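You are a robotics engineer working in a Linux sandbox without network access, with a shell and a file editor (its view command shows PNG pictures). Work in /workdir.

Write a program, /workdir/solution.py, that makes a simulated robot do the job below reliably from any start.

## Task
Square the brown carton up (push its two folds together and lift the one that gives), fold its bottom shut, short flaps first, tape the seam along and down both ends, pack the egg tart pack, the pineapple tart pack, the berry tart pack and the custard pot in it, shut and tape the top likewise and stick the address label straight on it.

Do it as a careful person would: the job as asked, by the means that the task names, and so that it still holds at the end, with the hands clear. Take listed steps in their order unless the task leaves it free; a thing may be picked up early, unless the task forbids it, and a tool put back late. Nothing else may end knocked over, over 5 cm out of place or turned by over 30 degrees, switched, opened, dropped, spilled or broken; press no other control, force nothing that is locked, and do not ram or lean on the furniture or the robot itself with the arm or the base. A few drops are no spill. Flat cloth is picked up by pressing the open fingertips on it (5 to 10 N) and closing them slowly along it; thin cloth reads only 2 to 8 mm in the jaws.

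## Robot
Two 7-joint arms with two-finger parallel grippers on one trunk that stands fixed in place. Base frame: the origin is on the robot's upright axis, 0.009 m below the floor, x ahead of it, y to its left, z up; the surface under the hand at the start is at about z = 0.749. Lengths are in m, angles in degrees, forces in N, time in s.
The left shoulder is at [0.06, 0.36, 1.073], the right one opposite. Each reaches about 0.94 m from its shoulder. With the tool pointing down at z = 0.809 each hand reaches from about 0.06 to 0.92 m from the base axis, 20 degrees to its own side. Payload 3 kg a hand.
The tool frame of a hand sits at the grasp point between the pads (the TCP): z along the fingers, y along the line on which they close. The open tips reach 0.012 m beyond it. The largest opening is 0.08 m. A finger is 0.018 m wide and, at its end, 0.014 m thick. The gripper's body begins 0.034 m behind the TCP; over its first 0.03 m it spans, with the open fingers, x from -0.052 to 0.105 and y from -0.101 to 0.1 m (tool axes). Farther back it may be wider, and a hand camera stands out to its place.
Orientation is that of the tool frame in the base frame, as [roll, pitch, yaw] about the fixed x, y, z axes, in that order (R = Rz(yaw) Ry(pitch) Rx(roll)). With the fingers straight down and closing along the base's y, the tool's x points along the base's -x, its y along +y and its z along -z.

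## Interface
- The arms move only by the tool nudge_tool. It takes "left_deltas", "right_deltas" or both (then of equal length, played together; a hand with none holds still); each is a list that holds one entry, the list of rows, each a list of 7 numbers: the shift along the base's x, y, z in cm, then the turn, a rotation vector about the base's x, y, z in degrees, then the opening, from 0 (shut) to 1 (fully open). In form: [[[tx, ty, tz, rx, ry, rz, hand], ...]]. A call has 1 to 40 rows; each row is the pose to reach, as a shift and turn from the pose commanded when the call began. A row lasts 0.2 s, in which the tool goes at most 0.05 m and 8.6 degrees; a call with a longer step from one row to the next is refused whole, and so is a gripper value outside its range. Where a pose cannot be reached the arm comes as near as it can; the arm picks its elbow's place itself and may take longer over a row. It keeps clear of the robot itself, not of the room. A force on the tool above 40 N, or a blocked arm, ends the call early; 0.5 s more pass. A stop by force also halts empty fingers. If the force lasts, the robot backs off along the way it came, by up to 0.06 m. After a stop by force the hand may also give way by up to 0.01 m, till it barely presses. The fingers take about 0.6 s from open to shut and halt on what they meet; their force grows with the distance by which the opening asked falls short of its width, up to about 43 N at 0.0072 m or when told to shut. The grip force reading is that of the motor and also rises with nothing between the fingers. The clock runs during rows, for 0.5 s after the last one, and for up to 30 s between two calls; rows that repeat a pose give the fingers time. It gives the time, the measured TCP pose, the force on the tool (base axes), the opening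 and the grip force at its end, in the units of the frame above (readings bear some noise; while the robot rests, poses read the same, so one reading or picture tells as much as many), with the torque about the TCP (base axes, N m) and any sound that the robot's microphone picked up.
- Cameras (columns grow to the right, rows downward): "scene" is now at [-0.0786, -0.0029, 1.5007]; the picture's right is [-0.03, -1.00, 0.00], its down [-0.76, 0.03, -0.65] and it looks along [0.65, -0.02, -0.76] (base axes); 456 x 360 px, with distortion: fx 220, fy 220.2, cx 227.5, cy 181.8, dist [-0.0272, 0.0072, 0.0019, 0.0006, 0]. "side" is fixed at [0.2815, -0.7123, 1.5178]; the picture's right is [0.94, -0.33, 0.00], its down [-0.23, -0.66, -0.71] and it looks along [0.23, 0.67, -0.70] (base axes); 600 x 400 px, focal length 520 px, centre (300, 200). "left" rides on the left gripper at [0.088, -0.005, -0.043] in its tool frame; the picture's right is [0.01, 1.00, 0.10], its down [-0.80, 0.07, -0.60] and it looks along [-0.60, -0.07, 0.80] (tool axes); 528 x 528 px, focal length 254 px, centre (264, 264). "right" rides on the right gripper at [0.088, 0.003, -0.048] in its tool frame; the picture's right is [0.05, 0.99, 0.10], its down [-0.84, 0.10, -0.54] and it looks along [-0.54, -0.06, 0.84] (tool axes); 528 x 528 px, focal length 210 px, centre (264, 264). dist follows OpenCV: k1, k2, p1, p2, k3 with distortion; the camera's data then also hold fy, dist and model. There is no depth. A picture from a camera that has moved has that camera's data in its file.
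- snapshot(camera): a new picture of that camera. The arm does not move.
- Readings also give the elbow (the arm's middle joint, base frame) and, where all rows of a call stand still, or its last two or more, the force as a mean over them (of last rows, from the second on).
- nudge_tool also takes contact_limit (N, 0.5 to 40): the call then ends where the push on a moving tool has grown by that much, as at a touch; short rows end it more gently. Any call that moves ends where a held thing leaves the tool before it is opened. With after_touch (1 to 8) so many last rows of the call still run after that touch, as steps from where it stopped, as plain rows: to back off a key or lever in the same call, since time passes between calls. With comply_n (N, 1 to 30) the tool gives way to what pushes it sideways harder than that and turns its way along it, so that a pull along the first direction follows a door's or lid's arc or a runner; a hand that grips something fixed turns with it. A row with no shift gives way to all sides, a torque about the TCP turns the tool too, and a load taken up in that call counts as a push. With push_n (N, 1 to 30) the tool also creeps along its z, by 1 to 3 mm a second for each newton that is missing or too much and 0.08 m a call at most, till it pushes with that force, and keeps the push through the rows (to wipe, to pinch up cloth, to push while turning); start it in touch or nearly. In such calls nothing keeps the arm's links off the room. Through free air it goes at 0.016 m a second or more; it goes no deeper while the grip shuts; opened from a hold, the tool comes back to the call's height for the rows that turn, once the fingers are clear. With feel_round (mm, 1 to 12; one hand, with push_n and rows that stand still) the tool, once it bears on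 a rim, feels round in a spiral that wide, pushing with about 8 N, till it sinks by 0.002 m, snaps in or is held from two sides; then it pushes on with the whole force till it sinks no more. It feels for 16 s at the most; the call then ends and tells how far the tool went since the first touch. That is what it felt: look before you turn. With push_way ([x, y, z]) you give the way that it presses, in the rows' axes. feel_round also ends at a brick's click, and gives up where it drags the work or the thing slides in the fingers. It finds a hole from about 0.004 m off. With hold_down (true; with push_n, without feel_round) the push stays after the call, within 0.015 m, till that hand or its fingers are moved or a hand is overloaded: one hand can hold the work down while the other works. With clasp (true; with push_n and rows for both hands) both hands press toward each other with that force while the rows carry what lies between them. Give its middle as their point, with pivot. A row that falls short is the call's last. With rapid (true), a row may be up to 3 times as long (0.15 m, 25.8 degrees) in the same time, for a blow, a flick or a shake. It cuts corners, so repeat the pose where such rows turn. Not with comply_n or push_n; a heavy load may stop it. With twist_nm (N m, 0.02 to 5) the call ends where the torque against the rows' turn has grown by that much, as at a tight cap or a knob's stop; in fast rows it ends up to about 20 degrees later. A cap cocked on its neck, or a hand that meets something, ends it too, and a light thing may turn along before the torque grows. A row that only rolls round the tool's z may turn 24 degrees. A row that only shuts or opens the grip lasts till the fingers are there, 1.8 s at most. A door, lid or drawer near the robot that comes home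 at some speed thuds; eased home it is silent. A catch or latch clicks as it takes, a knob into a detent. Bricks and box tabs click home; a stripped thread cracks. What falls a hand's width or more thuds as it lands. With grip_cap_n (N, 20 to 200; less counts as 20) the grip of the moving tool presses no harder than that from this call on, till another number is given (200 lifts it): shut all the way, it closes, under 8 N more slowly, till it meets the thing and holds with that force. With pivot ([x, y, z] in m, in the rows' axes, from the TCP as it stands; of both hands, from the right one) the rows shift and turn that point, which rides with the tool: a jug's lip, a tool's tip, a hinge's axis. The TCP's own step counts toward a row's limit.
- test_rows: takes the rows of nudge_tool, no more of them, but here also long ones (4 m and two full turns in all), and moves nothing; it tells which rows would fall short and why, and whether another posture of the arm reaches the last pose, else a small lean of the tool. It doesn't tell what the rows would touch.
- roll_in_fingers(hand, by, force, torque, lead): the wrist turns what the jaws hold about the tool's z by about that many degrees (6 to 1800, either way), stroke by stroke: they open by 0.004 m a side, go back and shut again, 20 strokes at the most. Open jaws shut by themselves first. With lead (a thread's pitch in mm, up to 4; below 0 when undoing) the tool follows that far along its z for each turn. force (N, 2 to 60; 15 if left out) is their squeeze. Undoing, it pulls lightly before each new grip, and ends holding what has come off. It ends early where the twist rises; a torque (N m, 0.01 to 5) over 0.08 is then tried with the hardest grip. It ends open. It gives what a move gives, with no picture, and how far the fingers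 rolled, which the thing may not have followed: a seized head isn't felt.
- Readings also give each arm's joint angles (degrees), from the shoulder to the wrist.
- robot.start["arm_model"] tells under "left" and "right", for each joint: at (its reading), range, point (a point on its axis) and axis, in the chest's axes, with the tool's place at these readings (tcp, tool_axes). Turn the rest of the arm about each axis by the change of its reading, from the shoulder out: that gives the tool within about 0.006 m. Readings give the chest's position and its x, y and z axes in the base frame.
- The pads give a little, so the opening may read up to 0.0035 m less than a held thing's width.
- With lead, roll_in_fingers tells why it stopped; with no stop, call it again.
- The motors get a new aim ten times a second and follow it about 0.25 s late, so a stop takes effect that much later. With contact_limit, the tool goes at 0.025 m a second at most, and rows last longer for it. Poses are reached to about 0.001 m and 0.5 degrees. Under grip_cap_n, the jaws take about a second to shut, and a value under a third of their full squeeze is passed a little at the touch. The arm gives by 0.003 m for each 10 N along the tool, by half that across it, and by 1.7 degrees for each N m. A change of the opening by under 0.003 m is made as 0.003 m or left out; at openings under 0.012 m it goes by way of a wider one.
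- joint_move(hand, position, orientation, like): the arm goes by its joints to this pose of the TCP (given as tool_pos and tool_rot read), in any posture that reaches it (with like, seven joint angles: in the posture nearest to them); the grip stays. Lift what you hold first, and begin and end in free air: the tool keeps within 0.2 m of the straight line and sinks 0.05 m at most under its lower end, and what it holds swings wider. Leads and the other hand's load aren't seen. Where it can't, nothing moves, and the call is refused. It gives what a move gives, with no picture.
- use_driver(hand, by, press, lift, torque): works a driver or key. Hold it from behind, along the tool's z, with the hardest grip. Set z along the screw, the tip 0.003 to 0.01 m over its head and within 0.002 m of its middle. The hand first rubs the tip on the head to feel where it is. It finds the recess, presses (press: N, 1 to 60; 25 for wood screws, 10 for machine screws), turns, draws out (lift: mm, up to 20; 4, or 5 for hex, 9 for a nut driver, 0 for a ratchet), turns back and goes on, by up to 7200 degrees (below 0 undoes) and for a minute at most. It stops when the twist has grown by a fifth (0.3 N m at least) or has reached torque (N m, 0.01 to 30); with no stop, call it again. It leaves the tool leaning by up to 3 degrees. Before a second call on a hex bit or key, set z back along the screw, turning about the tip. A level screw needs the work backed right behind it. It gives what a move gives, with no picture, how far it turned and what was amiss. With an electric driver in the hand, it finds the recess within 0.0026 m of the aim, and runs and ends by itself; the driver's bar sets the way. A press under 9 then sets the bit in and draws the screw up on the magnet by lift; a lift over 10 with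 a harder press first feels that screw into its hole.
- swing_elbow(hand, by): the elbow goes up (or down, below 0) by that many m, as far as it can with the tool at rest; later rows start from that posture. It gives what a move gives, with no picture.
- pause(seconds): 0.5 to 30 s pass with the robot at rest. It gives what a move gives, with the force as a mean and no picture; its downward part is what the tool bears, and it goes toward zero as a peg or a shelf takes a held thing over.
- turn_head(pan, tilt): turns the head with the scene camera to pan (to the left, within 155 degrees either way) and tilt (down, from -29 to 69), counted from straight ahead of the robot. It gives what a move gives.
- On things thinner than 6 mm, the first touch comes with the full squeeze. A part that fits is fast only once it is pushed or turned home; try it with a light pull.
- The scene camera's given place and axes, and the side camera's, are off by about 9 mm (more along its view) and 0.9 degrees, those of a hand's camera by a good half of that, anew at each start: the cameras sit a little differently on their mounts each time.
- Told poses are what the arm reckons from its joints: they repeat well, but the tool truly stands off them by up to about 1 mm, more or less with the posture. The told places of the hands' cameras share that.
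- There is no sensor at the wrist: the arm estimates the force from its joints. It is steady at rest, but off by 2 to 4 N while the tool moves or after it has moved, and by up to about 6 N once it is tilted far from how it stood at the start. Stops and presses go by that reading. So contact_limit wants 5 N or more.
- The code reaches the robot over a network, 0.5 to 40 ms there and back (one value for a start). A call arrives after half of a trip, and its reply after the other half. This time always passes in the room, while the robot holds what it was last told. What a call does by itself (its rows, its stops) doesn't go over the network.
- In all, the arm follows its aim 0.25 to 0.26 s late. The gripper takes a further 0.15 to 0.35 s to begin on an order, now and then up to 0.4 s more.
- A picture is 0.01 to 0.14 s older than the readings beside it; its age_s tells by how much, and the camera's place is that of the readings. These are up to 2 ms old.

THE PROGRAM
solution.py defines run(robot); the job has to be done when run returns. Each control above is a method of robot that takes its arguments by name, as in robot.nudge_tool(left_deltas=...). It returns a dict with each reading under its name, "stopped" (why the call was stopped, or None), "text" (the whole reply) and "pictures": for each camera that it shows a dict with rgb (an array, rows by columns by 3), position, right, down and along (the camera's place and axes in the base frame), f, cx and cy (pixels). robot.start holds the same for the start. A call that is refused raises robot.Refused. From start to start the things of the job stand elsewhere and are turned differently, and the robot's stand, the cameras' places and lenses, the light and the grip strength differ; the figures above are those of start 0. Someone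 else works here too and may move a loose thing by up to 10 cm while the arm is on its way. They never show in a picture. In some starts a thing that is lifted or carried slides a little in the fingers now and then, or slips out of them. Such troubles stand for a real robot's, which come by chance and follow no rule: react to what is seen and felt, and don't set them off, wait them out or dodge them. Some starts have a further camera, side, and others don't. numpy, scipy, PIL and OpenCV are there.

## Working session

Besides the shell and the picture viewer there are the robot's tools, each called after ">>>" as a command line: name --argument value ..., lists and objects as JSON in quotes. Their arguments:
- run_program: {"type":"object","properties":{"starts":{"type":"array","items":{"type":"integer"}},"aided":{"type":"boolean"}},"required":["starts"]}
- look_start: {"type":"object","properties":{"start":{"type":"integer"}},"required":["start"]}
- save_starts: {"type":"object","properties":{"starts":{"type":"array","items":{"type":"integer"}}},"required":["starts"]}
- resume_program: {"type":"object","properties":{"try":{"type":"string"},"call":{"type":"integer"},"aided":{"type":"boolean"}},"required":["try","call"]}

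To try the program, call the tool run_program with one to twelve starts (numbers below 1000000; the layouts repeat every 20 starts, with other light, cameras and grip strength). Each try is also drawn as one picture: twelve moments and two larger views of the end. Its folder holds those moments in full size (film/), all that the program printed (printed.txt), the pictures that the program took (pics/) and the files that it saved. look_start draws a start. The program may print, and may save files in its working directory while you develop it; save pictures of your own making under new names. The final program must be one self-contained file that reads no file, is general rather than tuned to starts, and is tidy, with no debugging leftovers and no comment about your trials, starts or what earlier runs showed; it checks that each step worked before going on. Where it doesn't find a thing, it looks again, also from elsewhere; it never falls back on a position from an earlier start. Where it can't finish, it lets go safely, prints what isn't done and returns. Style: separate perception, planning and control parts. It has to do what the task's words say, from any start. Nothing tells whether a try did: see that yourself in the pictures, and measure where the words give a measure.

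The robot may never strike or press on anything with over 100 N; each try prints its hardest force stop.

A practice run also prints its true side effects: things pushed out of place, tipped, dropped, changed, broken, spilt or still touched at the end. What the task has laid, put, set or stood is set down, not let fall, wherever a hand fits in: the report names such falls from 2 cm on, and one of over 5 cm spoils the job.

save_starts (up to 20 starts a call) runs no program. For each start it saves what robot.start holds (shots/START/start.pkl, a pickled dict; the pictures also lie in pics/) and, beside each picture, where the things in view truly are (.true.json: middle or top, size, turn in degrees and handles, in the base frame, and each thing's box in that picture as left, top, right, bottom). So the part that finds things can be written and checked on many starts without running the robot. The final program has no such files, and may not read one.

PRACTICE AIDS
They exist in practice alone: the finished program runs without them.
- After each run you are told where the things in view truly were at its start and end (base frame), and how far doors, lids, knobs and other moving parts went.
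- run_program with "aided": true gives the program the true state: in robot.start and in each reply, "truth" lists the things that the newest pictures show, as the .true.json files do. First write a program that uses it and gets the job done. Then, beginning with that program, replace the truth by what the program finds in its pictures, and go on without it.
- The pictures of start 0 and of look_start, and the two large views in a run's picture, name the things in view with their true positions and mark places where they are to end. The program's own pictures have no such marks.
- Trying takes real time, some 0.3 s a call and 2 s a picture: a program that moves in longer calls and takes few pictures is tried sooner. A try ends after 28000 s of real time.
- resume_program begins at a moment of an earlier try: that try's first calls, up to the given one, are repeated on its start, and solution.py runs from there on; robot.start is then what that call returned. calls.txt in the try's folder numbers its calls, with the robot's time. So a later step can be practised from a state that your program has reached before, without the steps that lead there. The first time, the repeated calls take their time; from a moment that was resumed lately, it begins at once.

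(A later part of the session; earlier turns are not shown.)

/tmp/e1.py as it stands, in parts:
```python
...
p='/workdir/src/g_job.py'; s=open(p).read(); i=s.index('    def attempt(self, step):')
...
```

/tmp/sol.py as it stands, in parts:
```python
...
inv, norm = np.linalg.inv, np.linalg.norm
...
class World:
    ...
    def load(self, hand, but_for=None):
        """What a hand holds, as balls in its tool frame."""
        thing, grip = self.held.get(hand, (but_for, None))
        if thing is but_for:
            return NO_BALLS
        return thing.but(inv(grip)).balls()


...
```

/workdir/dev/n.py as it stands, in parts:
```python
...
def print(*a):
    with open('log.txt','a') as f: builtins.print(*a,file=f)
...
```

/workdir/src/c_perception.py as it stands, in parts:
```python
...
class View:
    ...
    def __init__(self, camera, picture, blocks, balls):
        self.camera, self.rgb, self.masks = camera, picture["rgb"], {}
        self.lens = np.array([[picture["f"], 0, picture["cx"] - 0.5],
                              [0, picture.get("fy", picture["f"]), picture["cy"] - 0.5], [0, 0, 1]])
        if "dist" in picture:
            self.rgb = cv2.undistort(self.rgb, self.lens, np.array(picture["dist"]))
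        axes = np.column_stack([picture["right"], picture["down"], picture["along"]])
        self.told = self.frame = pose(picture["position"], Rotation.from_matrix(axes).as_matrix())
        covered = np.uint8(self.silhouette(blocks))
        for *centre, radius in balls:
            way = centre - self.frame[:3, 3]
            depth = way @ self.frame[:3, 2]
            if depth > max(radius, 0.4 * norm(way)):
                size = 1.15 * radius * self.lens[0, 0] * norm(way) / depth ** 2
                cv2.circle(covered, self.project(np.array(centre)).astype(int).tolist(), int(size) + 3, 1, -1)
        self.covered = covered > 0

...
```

View /workdir/runs/088_start115/film.png

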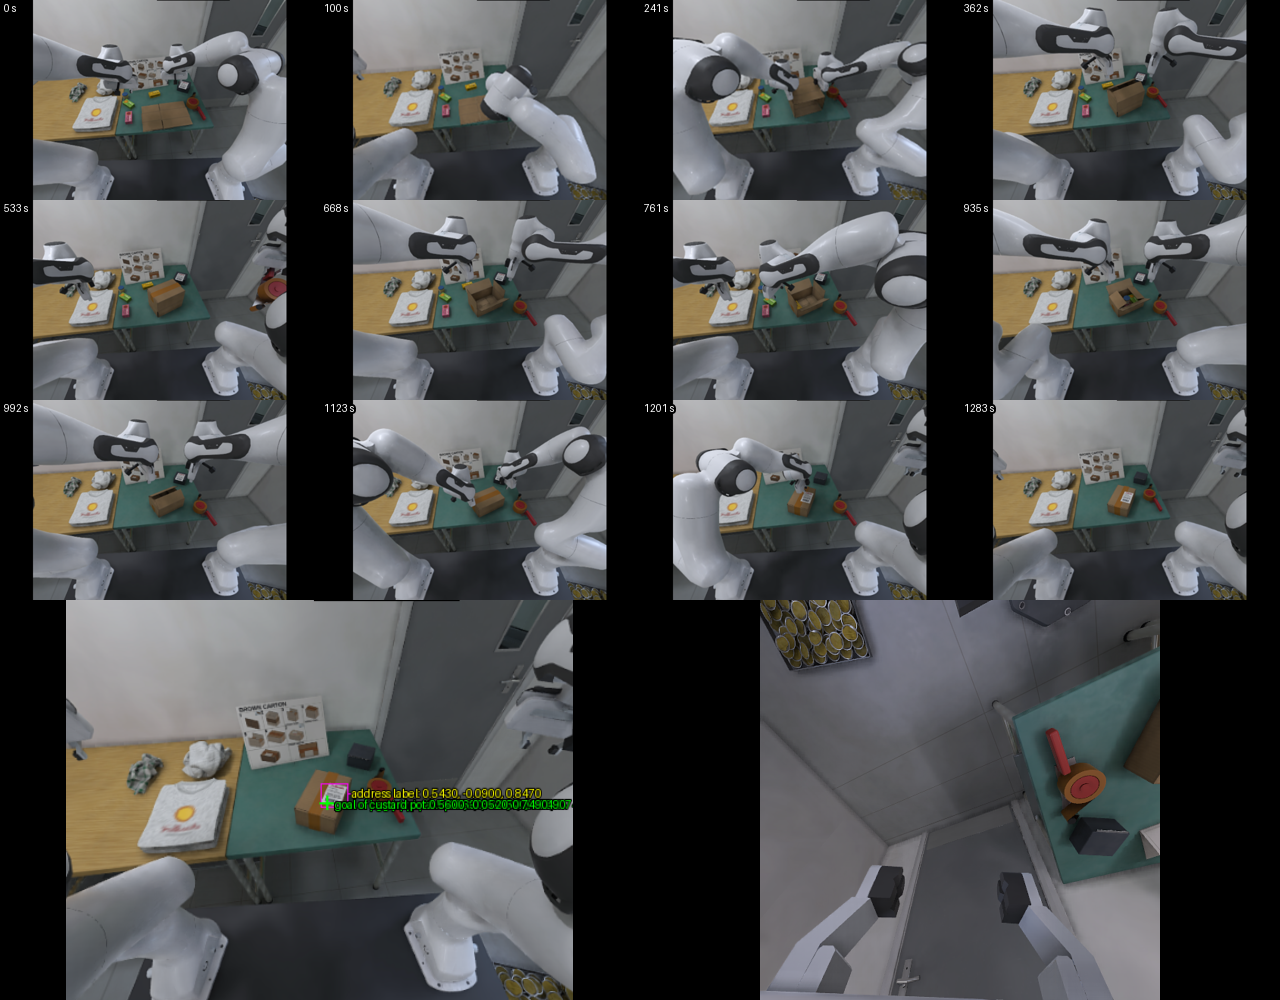

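```bash
cd /workdir && cat > dev/ck.py <<'EOF'
"""dev/ck.py RUN : one row per start: bottom tape (2), packed, top tape (2), label"""
import sys,glob,re,json,cv2,numpy as np
rows=[]
for d in sorted(glob.glob('/workdir/runs/%s_start*'%sys.argv[1])):
    if len(sys.argv)>2 and d.split('start')[1] not in sys.argv[2:]: continue
    P=sorted((int(re.search(r'(\d+)_(\w+)\.png',f.split('/')[-1])[1]),f) for f in glob.glob(d+'/pics/*.png'))
    G=[]
    for n,f in P:
        if G and n==G[-1][-1][0]+1: G[-1].append((n,f))
        else: G.append([(n,f)])
    cam=lambda g:''.join(f.split('_')[-1][0] for _,f in g)
    def crop(f,c,half):
        J=json.load(open(f[:-3]+'json')); p=np.array(c)-J['position']; z=p@J['along']; u=J['cx']+J['f']*(p@J['right'])/z; v=J['cy']+J['f']*(p@J['down'])/z; r=J['f']*half/z
        s=110/r; return cv2.warpAffine(cv2.imread(f),np.array([[s,0,110-s*u],[0,s,110-s*v]]),(220,220),flags=cv2.INTER_AREA)
    T=[i for i,g in enumerate(G) if cam(g)=='lr']
    tiles=[]
    # tape checks far apart in time are bottom and top
    bot=[i for i in T if i<T[0]+25][-1:] if T else []; top=[i for i in T if i>=T[0]+25][-1:] if T else []
    for i in bot: tiles+=[crop(f,(.548,-.078,.89),.17) for _,f in G[i]]
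    if top:
        first=[i for i in T if i>=T[0]+25][0]
        S=[i for i in range(bot[0],first) if len(G[i])==1 and all(len(G[j])>=2 for j in range(i+1,i+6))]
        if S: tiles.append(crop(G[S[-1]+1][0][1],(.548,-.078,.8),.16))
        tiles+=[crop(f,(.548,-.078,.81),.17) for _,f in G[top[0]]]
        L=[g for g in G[top[0]:] if cam(g) in('rls','lrs')]
        def score(f):
            J=json.load(open(f[:-3]+'json')); p=np.array((.545,-.085,.85))-J['position']; return p@J['along']/np.linalg.norm(p)
        L=[g for g in L if score(g[0][1])>.93] or L
        if L: tiles.append(crop(L[-1][0][1],(.56,-.045,.84),.16))
    tiles+=[np.zeros((220,220,3),np.uint8)]*(6-len(tiles))
    r=np.hstack(tiles); r=np.uint8(np.clip(r*1.35,0,255)); cv2.putText(r,d.split('start')[1],(3,16),0,.6,(0,255,255),2); rows.append(r)
cv2.imwrite('/workdir/v/ck.png',np.vstack(rows))
EOF
cd dev && python3 ck.py 088
```

```text
(no output)
```

View /workdir/v/ck.png

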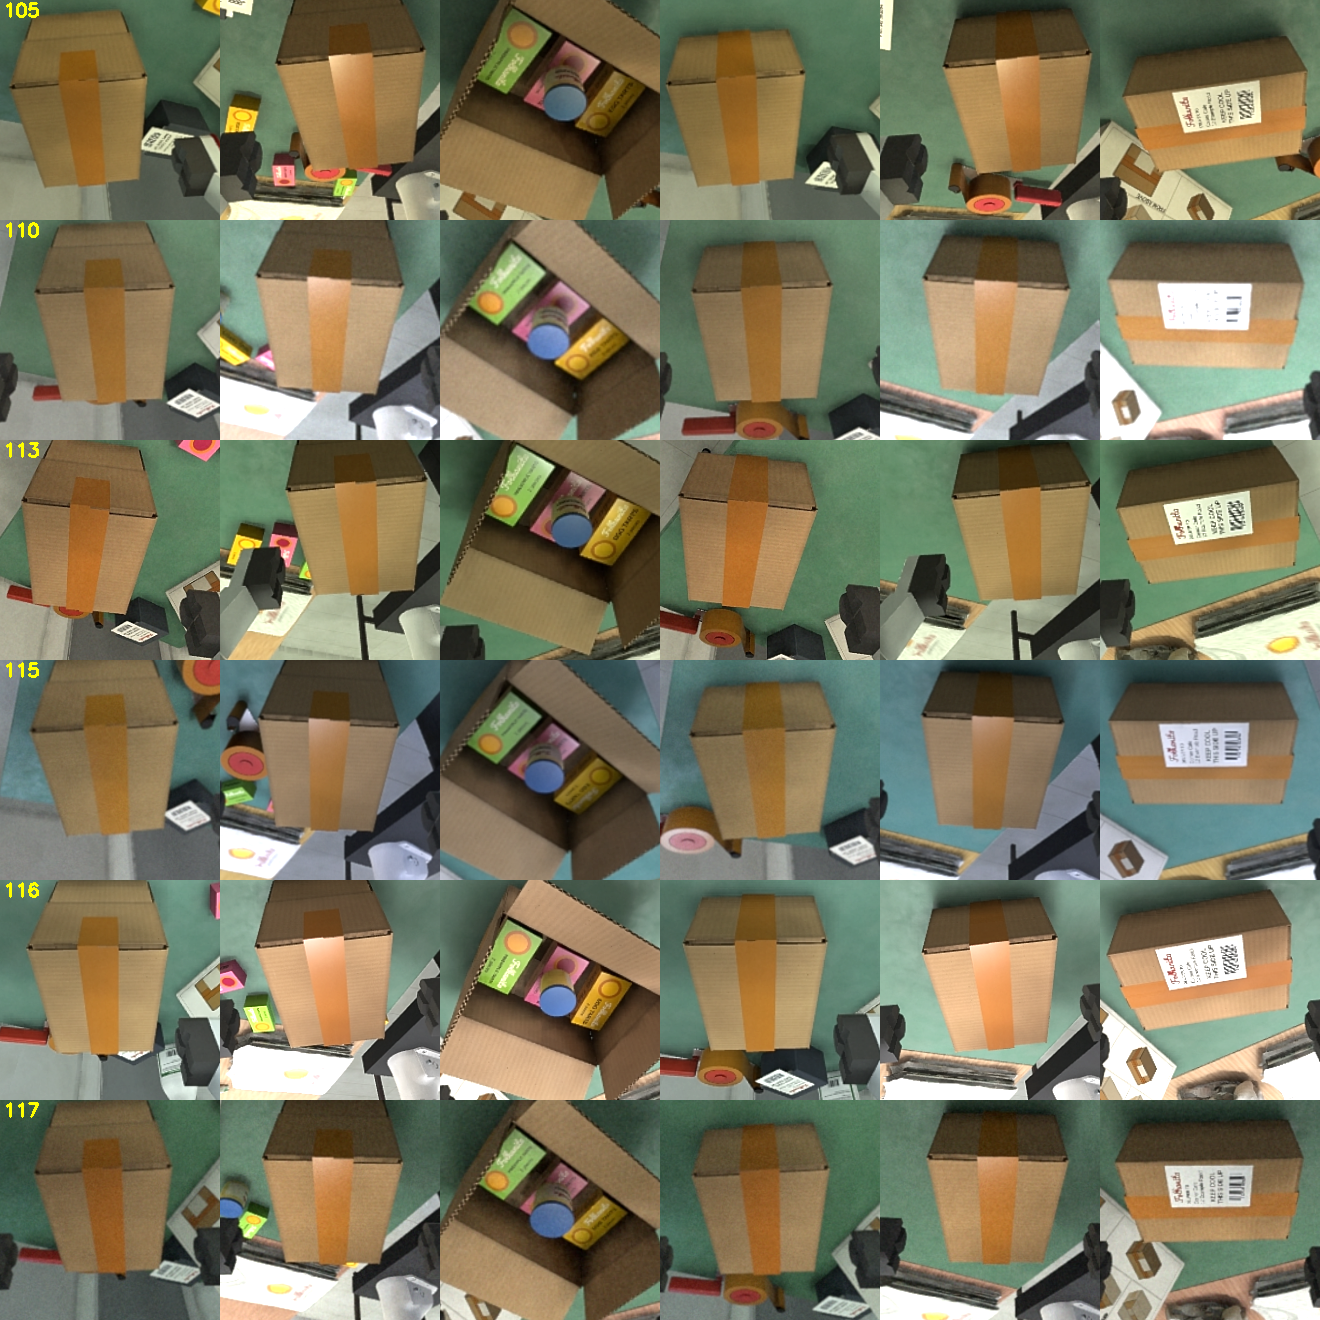

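```bash
cd /workdir; cp solution.py bak/final_088.py
```

```text
(no output)
```

>>> run_program --starts '[5018,7300,9121,2468,3583,6427]'

```text
start 5018: the program ran to its end; ended at 1259 s after 768 calls; force stops 0; side effects: none; picture: runs/089_start5018/film.png
truly, at the start (base frame, m): brown carton middle [0.512, 0.053, 0.748], turned -96.0 degrees; egg tart pack middle [0.534, 0.258, 0.762], turned 99.0 degrees; brown carton inside top [0.468, 0.058, 0.83], turned -96.0 degrees; pineapple tart pack middle [0.444, 0.27, 0.762], turned -87.0 degrees; berry tart pack middle [0.342, 0.177, 0.762], turned 90.0 degrees; custard pot middle [0.607, 0.272, 0.774], turned -94.0 degrees; address label middle [0.73, -0.329, 0.822], turned -59.0 degrees; brown carton back bottom flap middle [0.406, -0.097, 0.758], turned to 0.0 degrees (shut 90.0, open 0.0); brown carton left wall middle [0.516, 0.093, 0.755], turned to 2.0 degrees (shut 90.0, open 0.0); folded white t-shirt middle [0.506, 0.525, 0.795], turned -93.0 degrees; brown carton back wall middle [0.497, -0.106, 0.758], turned to 178.0 degrees (shut 90.0, open 0.0); brown carton right bottom flap middle [0.406, -0.137, 0.751], turned to -0.0 degrees (shut 90.0, open 0.0); brown carton left top flap middle [0.603, 0.085, 0.755], turned to 0.0 degrees (shut 90.0, open 0.0); brown carton left bottom flap middle [0.429, 0.102, 0.755], turned to 0.0 degrees (shut 90.0, open 0.0); folded white t-shirt middle [0.517, 0.532, 0.775], turned -92.0 degrees; brown carton right wall middle [0.493, -0.146, 0.751], turned to 2.0 degrees (shut 90.0, open 0.0)
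truly, at the end (base frame, m): brown carton middle [0.512, 0.024, 0.799], turned -23.0 degrees; egg tart pack middle [0.407, -0.018, 0.77], turned -112.0 degrees; brown carton inside top [0.48, -0.051, 0.754], turned -23.0 degrees; pineapple tart pack middle [0.562, -0.082, 0.77], turned -115.0 degrees; berry tart pack middle [0.482, -0.048, 0.766], turned 67.0 degrees; address label middle [0.468, -0.087, 0.851], turned -116.0 degrees; folded white t-shirt middle [0.506, 0.525, 0.795], turned -93.0 degrees
truly, parts that move: brown carton back bottom flap turns from 90 (shut) to 0 (open) degrees: 0 at the start, 0 to 90.3 on the way, 90 at the end; brown carton left wall turns from 90 (shut) to 0 (open) degrees: 2 at the start, 2 to 134.9 on the way, 89.5 at the end; brown carton back wall turns from 90 (shut) to 0 (open) degrees: 178 at the start, 45.1 to 178 on the way, 90.5 at the end; brown carton right bottom flap turns from 90 (shut) to 0 (open) degrees: -0 at the start, -0 to 146.3 on the way, 89.7 at the end; brown carton left top flap turns from 90 (shut) to 0 (open) degrees: 0 at the start, -0.2 to 120 on the way, 89.9 at the end; brown carton left bottom flap turns from 90 (shut) to 0 (open) degrees: 0 at the start, 0 to 146.2 on the way, 89.7 at the end; brown carton right wall turns from 90 (shut) to 0 (open) degrees: 2 at the start, 2 to 134.9 on the way, 89.5 at the end; brown carton front top flap turns from 90 (shut) to 0 (open) degrees: 0 at the start, -87.5 to 90.3 on the way, 90.2 at the end
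The job is done.

start 7300: the program ran to its end; ended at 1268 s after 781 calls; force stops 0; side effects: none; picture: runs/089_start7300/film.png
truly, at the start (base frame, m): brown carton middle [0.434, -0.007, 0.75], turned -62.0 degrees; egg tart pack middle [0.351, 0.189, 0.766], turned -105.0 degrees; brown carton inside top [0.394, -0.027, 0.832], turned -62.0 degrees; pineapple tart pack middle [0.645, 0.089, 0.766], turned -126.0 degrees; berry tart pack middle [0.508, 0.255, 0.766], turned -88.0 degrees; custard pot middle [0.601, 0.258, 0.777], turned -129.0 degrees; address label middle [0.776, -0.291, 0.824], turned -74.0 degrees; red tape gun middle [0.548, -0.327, 0.778], turned -4.0 degrees; brown carton back wall middle [0.508, -0.149, 0.76], turned to 178.0 degrees (shut 90.0, open 0.0); brown carton back bottom flap middle [0.427, -0.191, 0.76], turned to 0.0 degrees (shut 90.0, open 0.0); brown carton back top flap middle [0.589, -0.106, 0.76], turned to 0.0 degrees (shut 90.0, open 0.0); folded white t-shirt middle [0.449, 0.48, 0.798], turned -86.0 degrees; brown carton front bottom flap middle [0.353, -0.049, 0.75], turned to 0.0 degrees (shut 90.0, open 0.0); folded white t-shirt middle [0.46, 0.489, 0.777], turned -85.0 degrees; brown carton front top flap middle [0.515, 0.036, 0.75], turned to 0.0 degrees (shut 90.0, open 0.0); label feeder middle [0.801, -0.284, 0.786], turned -74.0 degrees
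truly, at the end (base frame, m): brown carton middle [0.592, 0.024, 0.801], turned -23.0 degrees; egg tart pack middle [0.481, -0.02, 0.773], turned -108.0 degrees; brown carton inside top [0.56, -0.052, 0.756], turned -23.0 degrees; pineapple tart pack middle [0.64, -0.082, 0.773], turned -114.0 degrees; berry tart pack middle [0.561, -0.053, 0.769], turned -113.0 degrees; custard pot middle [0.56, -0.055, 0.815], turned 158.0 degrees; address label middle [0.546, -0.091, 0.854], turned -113.0 degrees; folded white t-shirt middle [0.449, 0.48, 0.798], turned -86.0 degrees; folded white t-shirt middle [0.46, 0.489, 0.777], turned -85.0 degrees
truly, parts that move: brown carton back wall turns from 90 (shut) to 0 (open) degrees: 178 at the start, 45.3 to 178 on the way, 90.5 at the end; brown carton back bottom flap turns from 90 (shut) to 0 (open) degrees: 0 at the start, 0 to 90.3 on the way, 90 at the end; brown carton back top flap turns from 90 (shut) to 0 (open) degrees: 0 at the start, -88.1 to 90.3 on the way, 90.2 at the end; brown carton front bottom flap turns from 90 (shut) to 0 (open) degrees: 0 at the start, 0 to 90.3 on the way, 90 at the end; brown carton front top flap turns from 90 (shut) to 0 (open) degrees: 0 at the start, -87.3 to 90.3 on the way, 90.2 at the end; brown carton left top flap turns from 90 (shut) to 0 (open) degrees: 0 at the start, 0 to 119.1 on the way, 89.9 at the end; brown carton left wall turns from 90 (shut) to 0 (open) degrees: 2 at the start, 2 to 134.7 on the way, 89.5 at the end; brown carton left bottom flap turns from 90 (shut) to 0 (open) degrees: 0 at the start, 0 to 147 on the way, 89.7 at the end
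Trouble: the pineapple tart pack has been moved.
The job is done.

start 9121: the program ran to its end; ended at 1199 s after 732 calls; force stops 0; side effects: none; picture: runs/089_start9121/film.png
truly, at the start (base frame, m): brown carton middle [0.565, -0.039, 0.744], turned -87.0 degrees; egg tart pack middle [0.348, 0.138, 0.76], turned -85.0 degrees; brown carton inside top [0.521, -0.042, 0.826], turned -87.0 degrees; pineapple tart pack middle [0.554, 0.201, 0.76], turned -95.0 degrees; berry tart pack middle [0.47, 0.199, 0.76], turned -107.0 degrees; custard pot middle [0.655, 0.175, 0.77], turned -89.0 degrees; address label middle [0.781, -0.382, 0.818], turned -98.0 degrees; folded white t-shirt middle [0.521, 0.426, 0.792], turned -92.0 degrees; brown carton back top flap middle [0.666, -0.194, 0.754], turned to 0.0 degrees (shut 90.0, open 0.0); folded white t-shirt middle [0.532, 0.434, 0.771], turned -91.0 degrees; brown carton back wall middle [0.574, -0.199, 0.754], turned to 178.0 degrees (shut 90.0, open 0.0); brown carton right top flap middle [0.664, -0.234, 0.747], turned to -0.0 degrees (shut 90.0, open 0.0); folded white t-shirt middle [0.528, 0.425, 0.752], turned -93.0 degrees; brown carton back bottom flap middle [0.483, -0.204, 0.754], turned to 0.0 degrees (shut 90.0, open 0.0); red tape gun middle [0.533, -0.397, 0.772], turned 12.0 degrees; carton leaflet middle [0.828, -0.03, 0.875], turned -87.0 degrees
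truly, at the end (base frame, m): brown carton middle [0.605, 0.016, 0.795], turned -35.0 degrees; egg tart pack middle [0.488, 0.0, 0.767], turned -122.0 degrees; brown carton inside top [0.559, -0.052, 0.75], turned -35.0 degrees; pineapple tart pack middle [0.635, -0.098, 0.767], turned 54.0 degrees; berry tart pack middle [0.561, -0.049, 0.764], turned -125.0 degrees; custard pot middle [0.559, -0.053, 0.809], turned -127.0 degrees; address label middle [0.536, -0.086, 0.848], turned -125.0 degrees
truly, parts that move: brown carton back top flap turns from 90 (shut) to 0 (open) degrees: 0 at the start, -89.1 to 90.3 on the way, 90.2 at the end; brown carton back wall turns from 90 (shut) to 0 (open) degrees: 178 at the start, 45 to 178 on the way, 90.5 at the end; brown carton right top flap turns from 90 (shut) to 0 (open) degrees: -0 at the start, -0 to 120.2 on the way, 90 at the end; brown carton back bottom flap turns from 90 (shut) to 0 (open) degrees: 0 at the start, 0 to 90.3 on the way, 90 at the end; brown carton right bottom flap turns from 90 (shut) to 0 (open) degrees: -0 at the start, -0 to 147 on the way, 89.7 at the end; brown carton front top flap turns from 90 (shut) to 0 (open) degrees: 0 at the start, -88.1 to 90.3 on the way, 90.2 at the end; brown carton left wall turns from 90 (shut) to 0 (open) degrees: 2 at the start, 2 to 135 on the way, 89.5 at the end; brown carton left top flap turns from 90 (shut) to 0 (open) degrees: 0 at the start, 0 to 120.6 on the way, 90 at the end
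Trouble: a move was cut short (stopped in row 5 (left hand): the held thing left the tool; the commanded pose is now the measured one).
The job is done.

start 2468: the program ran to its end; ended at 1167 s after 712 calls; force stops 0; side effects: none; picture: runs/089_start2468/film.png
truly, at the start (base frame, m): brown carton middle [0.537, -0.008, 0.737], turned -125.0 degrees; egg tart pack middle [0.617, 0.232, 0.753], turned -75.0 degrees; brown carton inside top [0.501, 0.018, 0.818], turned -125.0 degrees; pineapple tart pack middle [0.512, 0.262, 0.753], turned -104.0 degrees; berry tart pack middle [0.413, 0.259, 0.753], turned -75.0 degrees; custard pot middle [0.754, 0.169, 0.765], turned -38.0 degrees; address label middle [0.806, -0.339, 0.81], turned -61.0 degrees; brown carton back top flap middle [0.52, -0.191, 0.746], turned to 0.0 degrees (shut 90.0, open 0.0); brown carton back wall middle [0.445, -0.138, 0.746], turned to 178.0 degrees (shut 90.0, open 0.0); brown carton front top flap middle [0.612, -0.06, 0.737], turned to 0.0 degrees (shut 90.0, open 0.0); brown carton left top flap middle [0.632, -0.025, 0.743], turned to 0.0 degrees (shut 90.0, open 0.0); red tape gun middle [0.568, -0.302, 0.764], turned 23.0 degrees; brown carton left wall middle [0.56, 0.025, 0.743], turned to 2.0 degrees (shut 90.0, open 0.0); brown carton back bottom flap middle [0.37, -0.086, 0.746], turned to 0.0 degrees (shut 90.0, open 0.0); folded white t-shirt middle [0.594, 0.505, 0.784], turned -95.0 degrees; brown carton left bottom flap middle [0.489, 0.075, 0.743], turned to 0.0 degrees (shut 90.0, open 0.0)
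truly, at the end (base frame, m): brown carton middle [0.592, 0.026, 0.787], turned -22.0 degrees; egg tart pack middle [0.488, -0.018, 0.76], turned 73.0 degrees; brown carton inside top [0.561, -0.05, 0.743], turned -22.0 degrees; pineapple tart pack middle [0.564, -0.047, 0.757], turned -112.0 degrees; berry tart pack middle [0.562, -0.047, 0.793], turned -112.0 degrees; custard pot middle [0.64, -0.079, 0.772], turned 71.0 degrees; address label middle [0.544, -0.086, 0.84], turned 69.0 degrees
truly, parts that move: brown carton back top flap turns from 90 (shut) to 0 (open) degrees: 0 at the start, -88 to 90.3 on the way, 90.2 at the end; brown carton back wall turns from 90 (shut) to 0 (open) degrees: 178 at the start, 45 to 178 on the way, 90.1 at the end; brown carton front top flap turns from 90 (shut) to 0 (open) degrees: 0 at the start, -88 to 90.3 on the way, 90.2 at the end; brown carton left top flap turns from 90 (shut) to 0 (open) degrees: 0 at the start, 0 to 118 on the way, 89.9 at the end; brown carton left wall turns from 90 (shut) to 0 (open) degrees: 2 at the start, 2 to 135 on the way, 89.9 at the end; brown carton back bottom flap turns from 90 (shut) to 0 (open) degrees: 0 at the start, 0 to 90.3 on the way, 90 at the end; brown carton left bottom flap turns from 90 (shut) to 0 (open) degrees: 0 at the start, 0 to 146.1 on the way, 89.7 at the end; brown carton front bottom flap turns from 90 (shut) to 0 (open) degrees: 0 at the start, 0 to 90.3 on the way, 90 at the end
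Trouble: the berry tart pack has been moved.
The job is done.

start 3583: the program ran to its end; ended at 1219 s after 745 calls; force stops 1, the hardest at 40 N; side effects: none; picture: runs/089_start3583/film.png
truly, at the start (base frame, m): brown carton middle [0.554, -0.062, 0.74], turned -131.0 degrees; egg tart pack middle [0.592, 0.18, 0.754], turned -102.0 degrees; brown carton inside top [0.521, -0.033, 0.822], turned -131.0 degrees; pineapple tart pack middle [0.514, 0.212, 0.754], turned -107.0 degrees; berry tart pack middle [0.407, 0.103, 0.754], turned -74.0 degrees; custard pot middle [0.684, 0.147, 0.765], turned 175.0 degrees; address label middle [0.806, -0.39, 0.814], turned -107.0 degrees; folded white t-shirt middle [0.587, 0.44, 0.787], turned -96.0 degrees; folded white t-shirt middle [0.599, 0.447, 0.767], turned -95.0 degrees; folded white t-shirt middle [0.594, 0.438, 0.747], turned -97.0 degrees; brown carton back top flap middle [0.518, -0.243, 0.75], turned to 0.0 degrees (shut 90.0, open 0.0); brown carton back wall middle [0.449, -0.182, 0.75], turned to 178.0 degrees (shut 90.0, open 0.0); red tape gun middle [0.557, -0.41, 0.767], turned 47.0 degrees; brown carton back bottom flap middle [0.38, -0.122, 0.75], turned to 0.0 degrees (shut 90.0, open 0.0); brown carton front top flap middle [0.623, -0.122, 0.74], turned to 0.0 degrees (shut 90.0, open 0.0); brown carton left top flap middle [0.646, -0.089, 0.747], turned to 0.0 degrees (shut 90.0, open 0.0)
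truly, at the end (base frame, m): brown carton middle [0.591, 0.023, 0.791], turned -23.0 degrees; egg tart pack middle [0.479, -0.018, 0.762], turned 70.0 degrees; brown carton inside top [0.56, -0.053, 0.746], turned -23.0 degrees; pineapple tart pack middle [0.643, -0.08, 0.762], turned 66.0 degrees; berry tart pack middle [0.562, -0.049, 0.758], turned 68.0 degrees; custard pot middle [0.562, -0.05, 0.801], turned -73.0 degrees; address label middle [0.544, -0.091, 0.843], turned -112.0 degrees
truly, parts that move: brown carton back top flap turns from 90 (shut) to 0 (open) degrees: 0 at the start, -88.3 to 90.3 on the way, 90.2 at the end; brown carton back wall turns from 90 (shut) to 0 (open) degrees: 178 at the start, 45 to 178 on the way, 90.6 at the end; brown carton back bottom flap turns from 90 (shut) to 0 (open) degrees: 0 at the start, 0 to 90.3 on the way, 90 at the end; brown carton front top flap turns from 90 (shut) to 0 (open) degrees: 0 at the start, -87.7 to 90.3 on the way, 90.2 at the end; brown carton left top flap turns from 90 (shut) to 0 (open) degrees: 0 at the start, 0 to 121.3 on the way, 89.9 at the end; brown carton left bottom flap turns from 90 (shut) to 0 (open) degrees: 0 at the start, 0 to 146 on the way, 89.7 at the end; brown carton front bottom flap turns from 90 (shut) to 0 (open) degrees: 0 at the start, 0 to 90.3 on the way, 90 at the end; brown carton left wall turns from 90 (shut) to 0 (open) degrees: 2 at the start, 2 to 135 on the way, 89.4 at the end
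Trouble: the pineapple tart pack has been moved.
Trouble: a move was cut short (stopped in row 6 (left hand): the force on the tool passed its limit at 40 N (the readings are from after the stop); the commanded pose is now the measured one).
The job is done.

start 6427: the program ran to its end; ended at 1265 s after 757 calls; force stops 0; side effects: none; picture: runs/089_start6427/film.png
truly, at the start (base frame, m): brown carton middle [0.545, -0.084, 0.748], turned -93.0 degrees; egg tart pack middle [0.749, 0.047, 0.763], turned 93.0 degrees; brown carton inside top [0.5, -0.082, 0.83], turned -93.0 degrees; pineapple tart pack middle [0.452, 0.104, 0.763], turned -102.0 degrees; berry tart pack middle [0.573, 0.135, 0.763], turned 97.0 degrees; custard pot middle [0.815, -0.152, 0.776], turned -75.0 degrees; address label middle [0.814, -0.477, 0.821], turned -81.0 degrees; brown carton left top flap middle [0.634, -0.048, 0.755], turned to 0.0 degrees (shut 90.0, open 0.0); red tape gun middle [0.538, -0.431, 0.775], turned -10.0 degrees; brown carton left wall middle [0.547, -0.044, 0.755], turned to 2.0 degrees (shut 90.0, open 0.0); brown carton back wall middle [0.538, -0.243, 0.757], turned to 178.0 degrees (shut 90.0, open 0.0); brown carton front top flap middle [0.636, -0.088, 0.748], turned to 0.0 degrees (shut 90.0, open 0.0); brown carton back top flap middle [0.629, -0.248, 0.757], turned to 0.0 degrees (shut 90.0, open 0.0); folded white t-shirt middle [0.62, 0.379, 0.795], turned -94.0 degrees; brown carton left bottom flap middle [0.459, -0.04, 0.755], turned to 0.0 degrees (shut 90.0, open 0.0); brown carton back bottom flap middle [0.447, -0.239, 0.757], turned to 0.0 degrees (shut 90.0, open 0.0)
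truly, at the end (base frame, m): brown carton middle [0.591, 0.023, 0.799], turned -23.0 degrees; egg tart pack middle [0.478, -0.016, 0.77], turned 68.0 degrees; brown carton inside top [0.559, -0.052, 0.754], turned -23.0 degrees; pineapple tart pack middle [0.644, -0.083, 0.77], turned -113.0 degrees; berry tart pack middle [0.56, -0.048, 0.767], turned 68.0 degrees; custard pot middle [0.56, -0.047, 0.813], turned 85.0 degrees; address label middle [0.543, -0.09, 0.851], turned 67.0 degrees
truly, parts that move: brown carton left top flap turns from 90 (shut) to 0 (open) degrees: 0 at the start, 0 to 119.4 on the way, 89.9 at the end; brown carton left wall turns from 90 (shut) to 0 (open) degrees: 2 at the start, 2 to 135 on the way, 89.5 at the end; brown carton back wall turns from 90 (shut) to 0 (open) degrees: 178 at the start, 45 to 178 on the way, 90.5 at the end; brown carton front top flap turns from 90 (shut) to 0 (open) degrees: 0 at the start, -87.6 to 90.3 on the way, 90.2 at the end; brown carton back top flap turns from 90 (shut) to 0 (open) degrees: 0 at the start, -88.8 to 90.3 on the way, 90.2 at the end; brown carton left bottom flap turns from 90 (shut) to 0 (open) degrees: 0 at the start, 0 to 146 on the way, 89.7 at the end; brown carton back bottom flap turns from 90 (shut) to 0 (open) degrees: 0 at the start, 0 to 90.3 on the way, 90 at the end; brown carton front bottom flap turns from 90 (shut) to 0 (open) degrees: 0 at the start, 0 to 90.3 on the way, 90.1 at the end
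The job is done.
```

```bash
cd /workdir; cd dev && python3 ck.py 089; grep -v "nudge_tool$\|pause$\|snapshot$\|joint_move$" ../runs/089_start3583/calls.txt | cut -c1-150 | head -40
```

```text
3 5.0 s turn_head
```

View /workdir/v/ck.png

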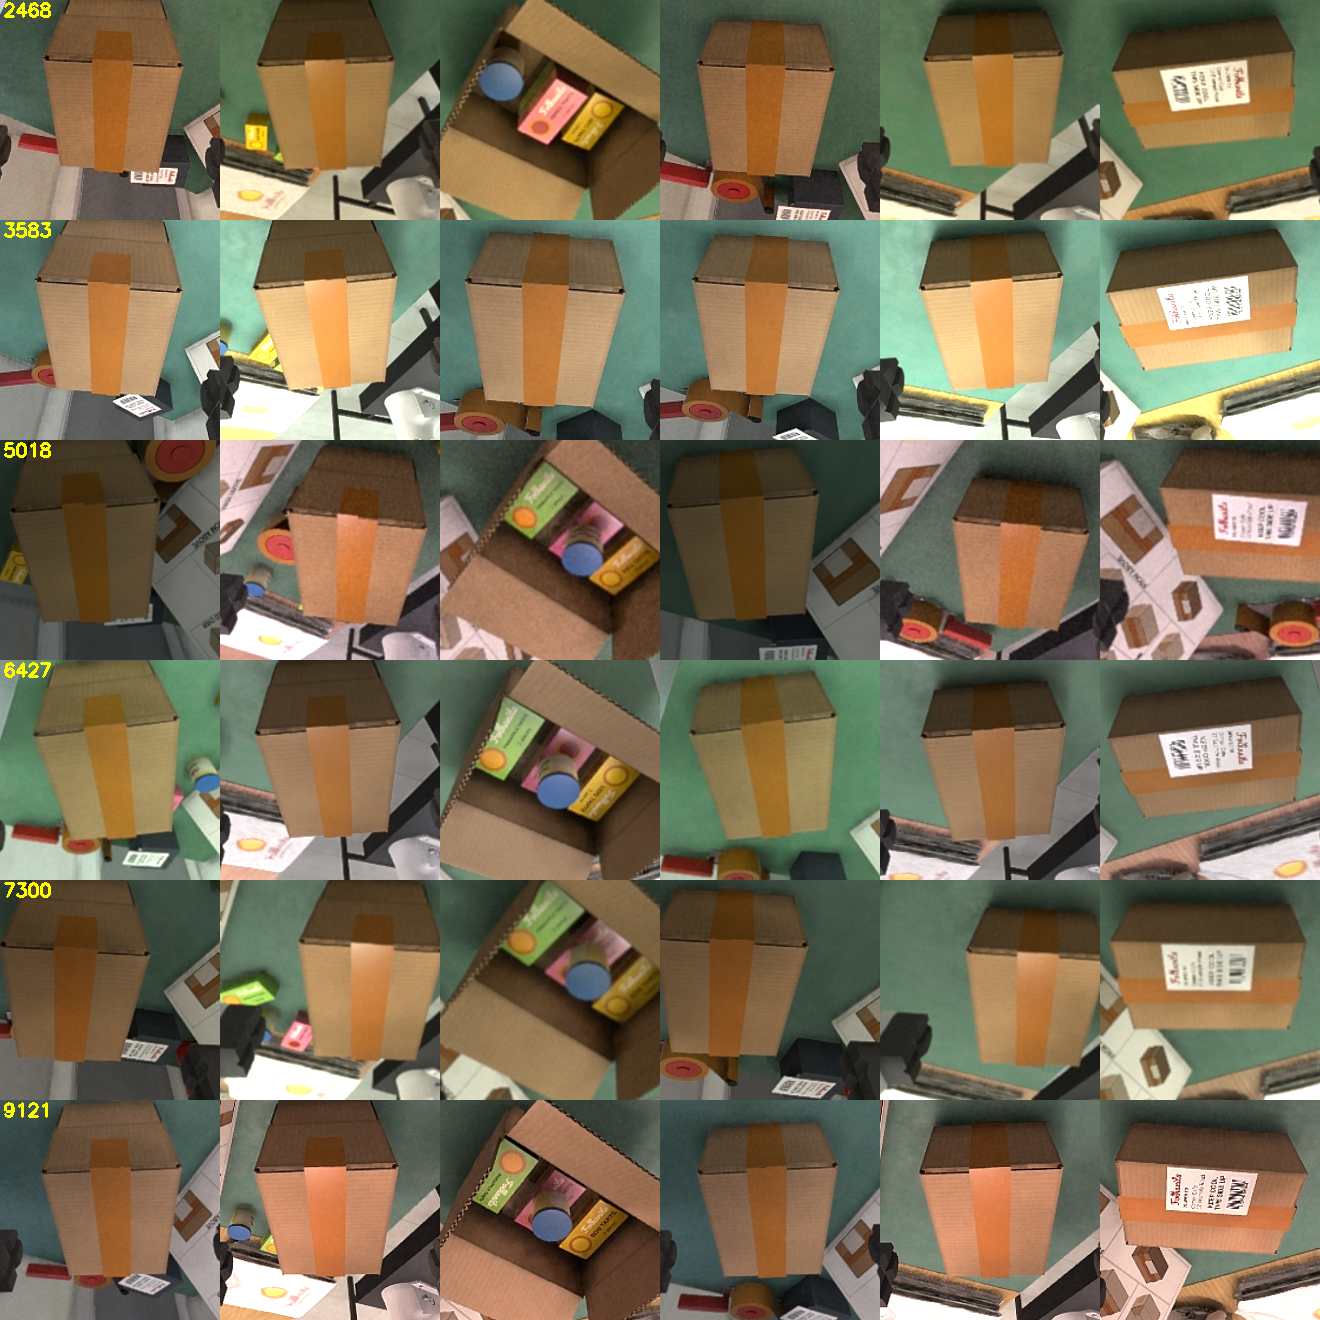

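```bash
cd /workdir; cat > dev/rec.py <<'EOF'
"""dev/rec.py RUNDIR : calls around each recovery (1 s pause) in an unaided run"""
import sys,re
L=[l.split() for l in open('/workdir/runs/%s/calls.txt'%sys.argv[1])]
t=[float(l[1]) for l in L]
print('long pauses',[(L[i][0],round(t[i]-t[i-1])) for i in range(1,len(L)) if L[i][3]=='pause' and t[i]-t[i-1]>4])
for i in range(1,len(L)):
    if L[i][3]=='pause' and .95<t[i]-t[i-1]<1.3 and L[i+1][3]!='snapshot':
        print(L[i][0],t[i],' '.join('%s%.1f'%(L[j][3][0],t[j]-t[j-1]) for j in range(i-14,i+8)))
EOF
python3 dev/rec.py 089_start3583; python3 dev/rec.py 088_start115; python3 dev/rec.py 089_start9121; dev/ov 087 44
```

```text
long pauses [('86', 6), ('171', 8), ('194', 6), ('322', 6), ('527', 8), ('552', 6)]
long pauses [('90', 6), ('179', 8), ('202', 6), ('381', 7), ('585', 8), ('612', 6)]
long pauses [('88', 6), ('153', 8), ('176', 6), ('307', 7), ('512', 8), ('537', 6)]
--- 44
3: ~slid tape gun [ 0. -1. 8.] tilt 10 (0)
3: .161 grip({hand: opening}) R[1,2,3] w42.0 !{'row 1 (right hand):  40 N 
6: ~slid tape gun [ 1. -1. -0.] tilt 0 (1)
```

```bash
cd /workdir && sed -i 's/.95<t\[i\]-t\[i-1\]<1.3 and L\[i+1\]\[3\]!=.snapshot./t[i]-t[i-1]<4 and L[i+1][3]!="snapshot"/' dev/rec.py; python3 dev/rec.py 089_start3583; python3 dev/rec.py 088_start115; python3 dev/rec.py 089_start9121
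```

```text
long pauses [('86', 6), ('171', 8), ('194', 6), ('322', 6), ('527', 8), ('552', 6)]
381 666.0 j2.4 n1.3 p1.0 s0.0 s0.0 s0.1 n2.3 j3.8 j2.8 p1.0 s0.1 n3.8 p1.0 s0.0 p1.6 n1.7 j3.0 j2.6 n1.3 p1.0 s0.0 s0.1
634 1062.9 n2.4 j1.3 j1.1 p1.0 s0.1 s0.0 s0.0 n4.8 n1.4 n1.1 n1.2 n1.1 n1.1 n1.6 p1.6 n1.7 n1.7 j1.4 j2.3 n1.3 p1.0 s0.0
long pauses [('90', 6), ('179', 8), ('202', 6), ('381', 7), ('585', 8), ('612', 6)]
296 520.5 p1.0 s0.0 n2.8 p1.0 s0.0 n1.4 n1.7 j6.9 j2.7 j1.9 j2.5 j1.2 j1.0 n0.7 p1.5 j1.5 j1.4 j2.4 j2.4 p1.0 s0.0 s0.0
440 740.6 j2.4 n1.4 p1.0 s0.0 s0.0 s0.1 n1.7 j2.4 j2.4 p1.0 s0.0 n3.8 p1.0 s0.0 p1.6 n1.7 j2.4 j2.4 n1.3 p1.0 s0.0 s0.1
long pauses [('88', 6), ('153', 8), ('176', 6), ('307', 7), ('512', 8), ('537', 6)]
448 736.8 n2.0 j2.6 j1.8 j1.1 p1.0 s0.0 n3.8 p1.0 s0.0 n2.8 p1.0 s0.0 n1.8 n1.4 p1.5 n1.8 j1.9 j2.4 n1.5 p1.1 s0.0 s0.0
```

```bash
cd /workdir && dev/go 0 99 "" 4 && cat solution.py
```

```text
import sys; sys.path.insert(0,'/workdir/dev')
import run as dev
def run(robot): dev.main(robot,0,99,None,4)
```

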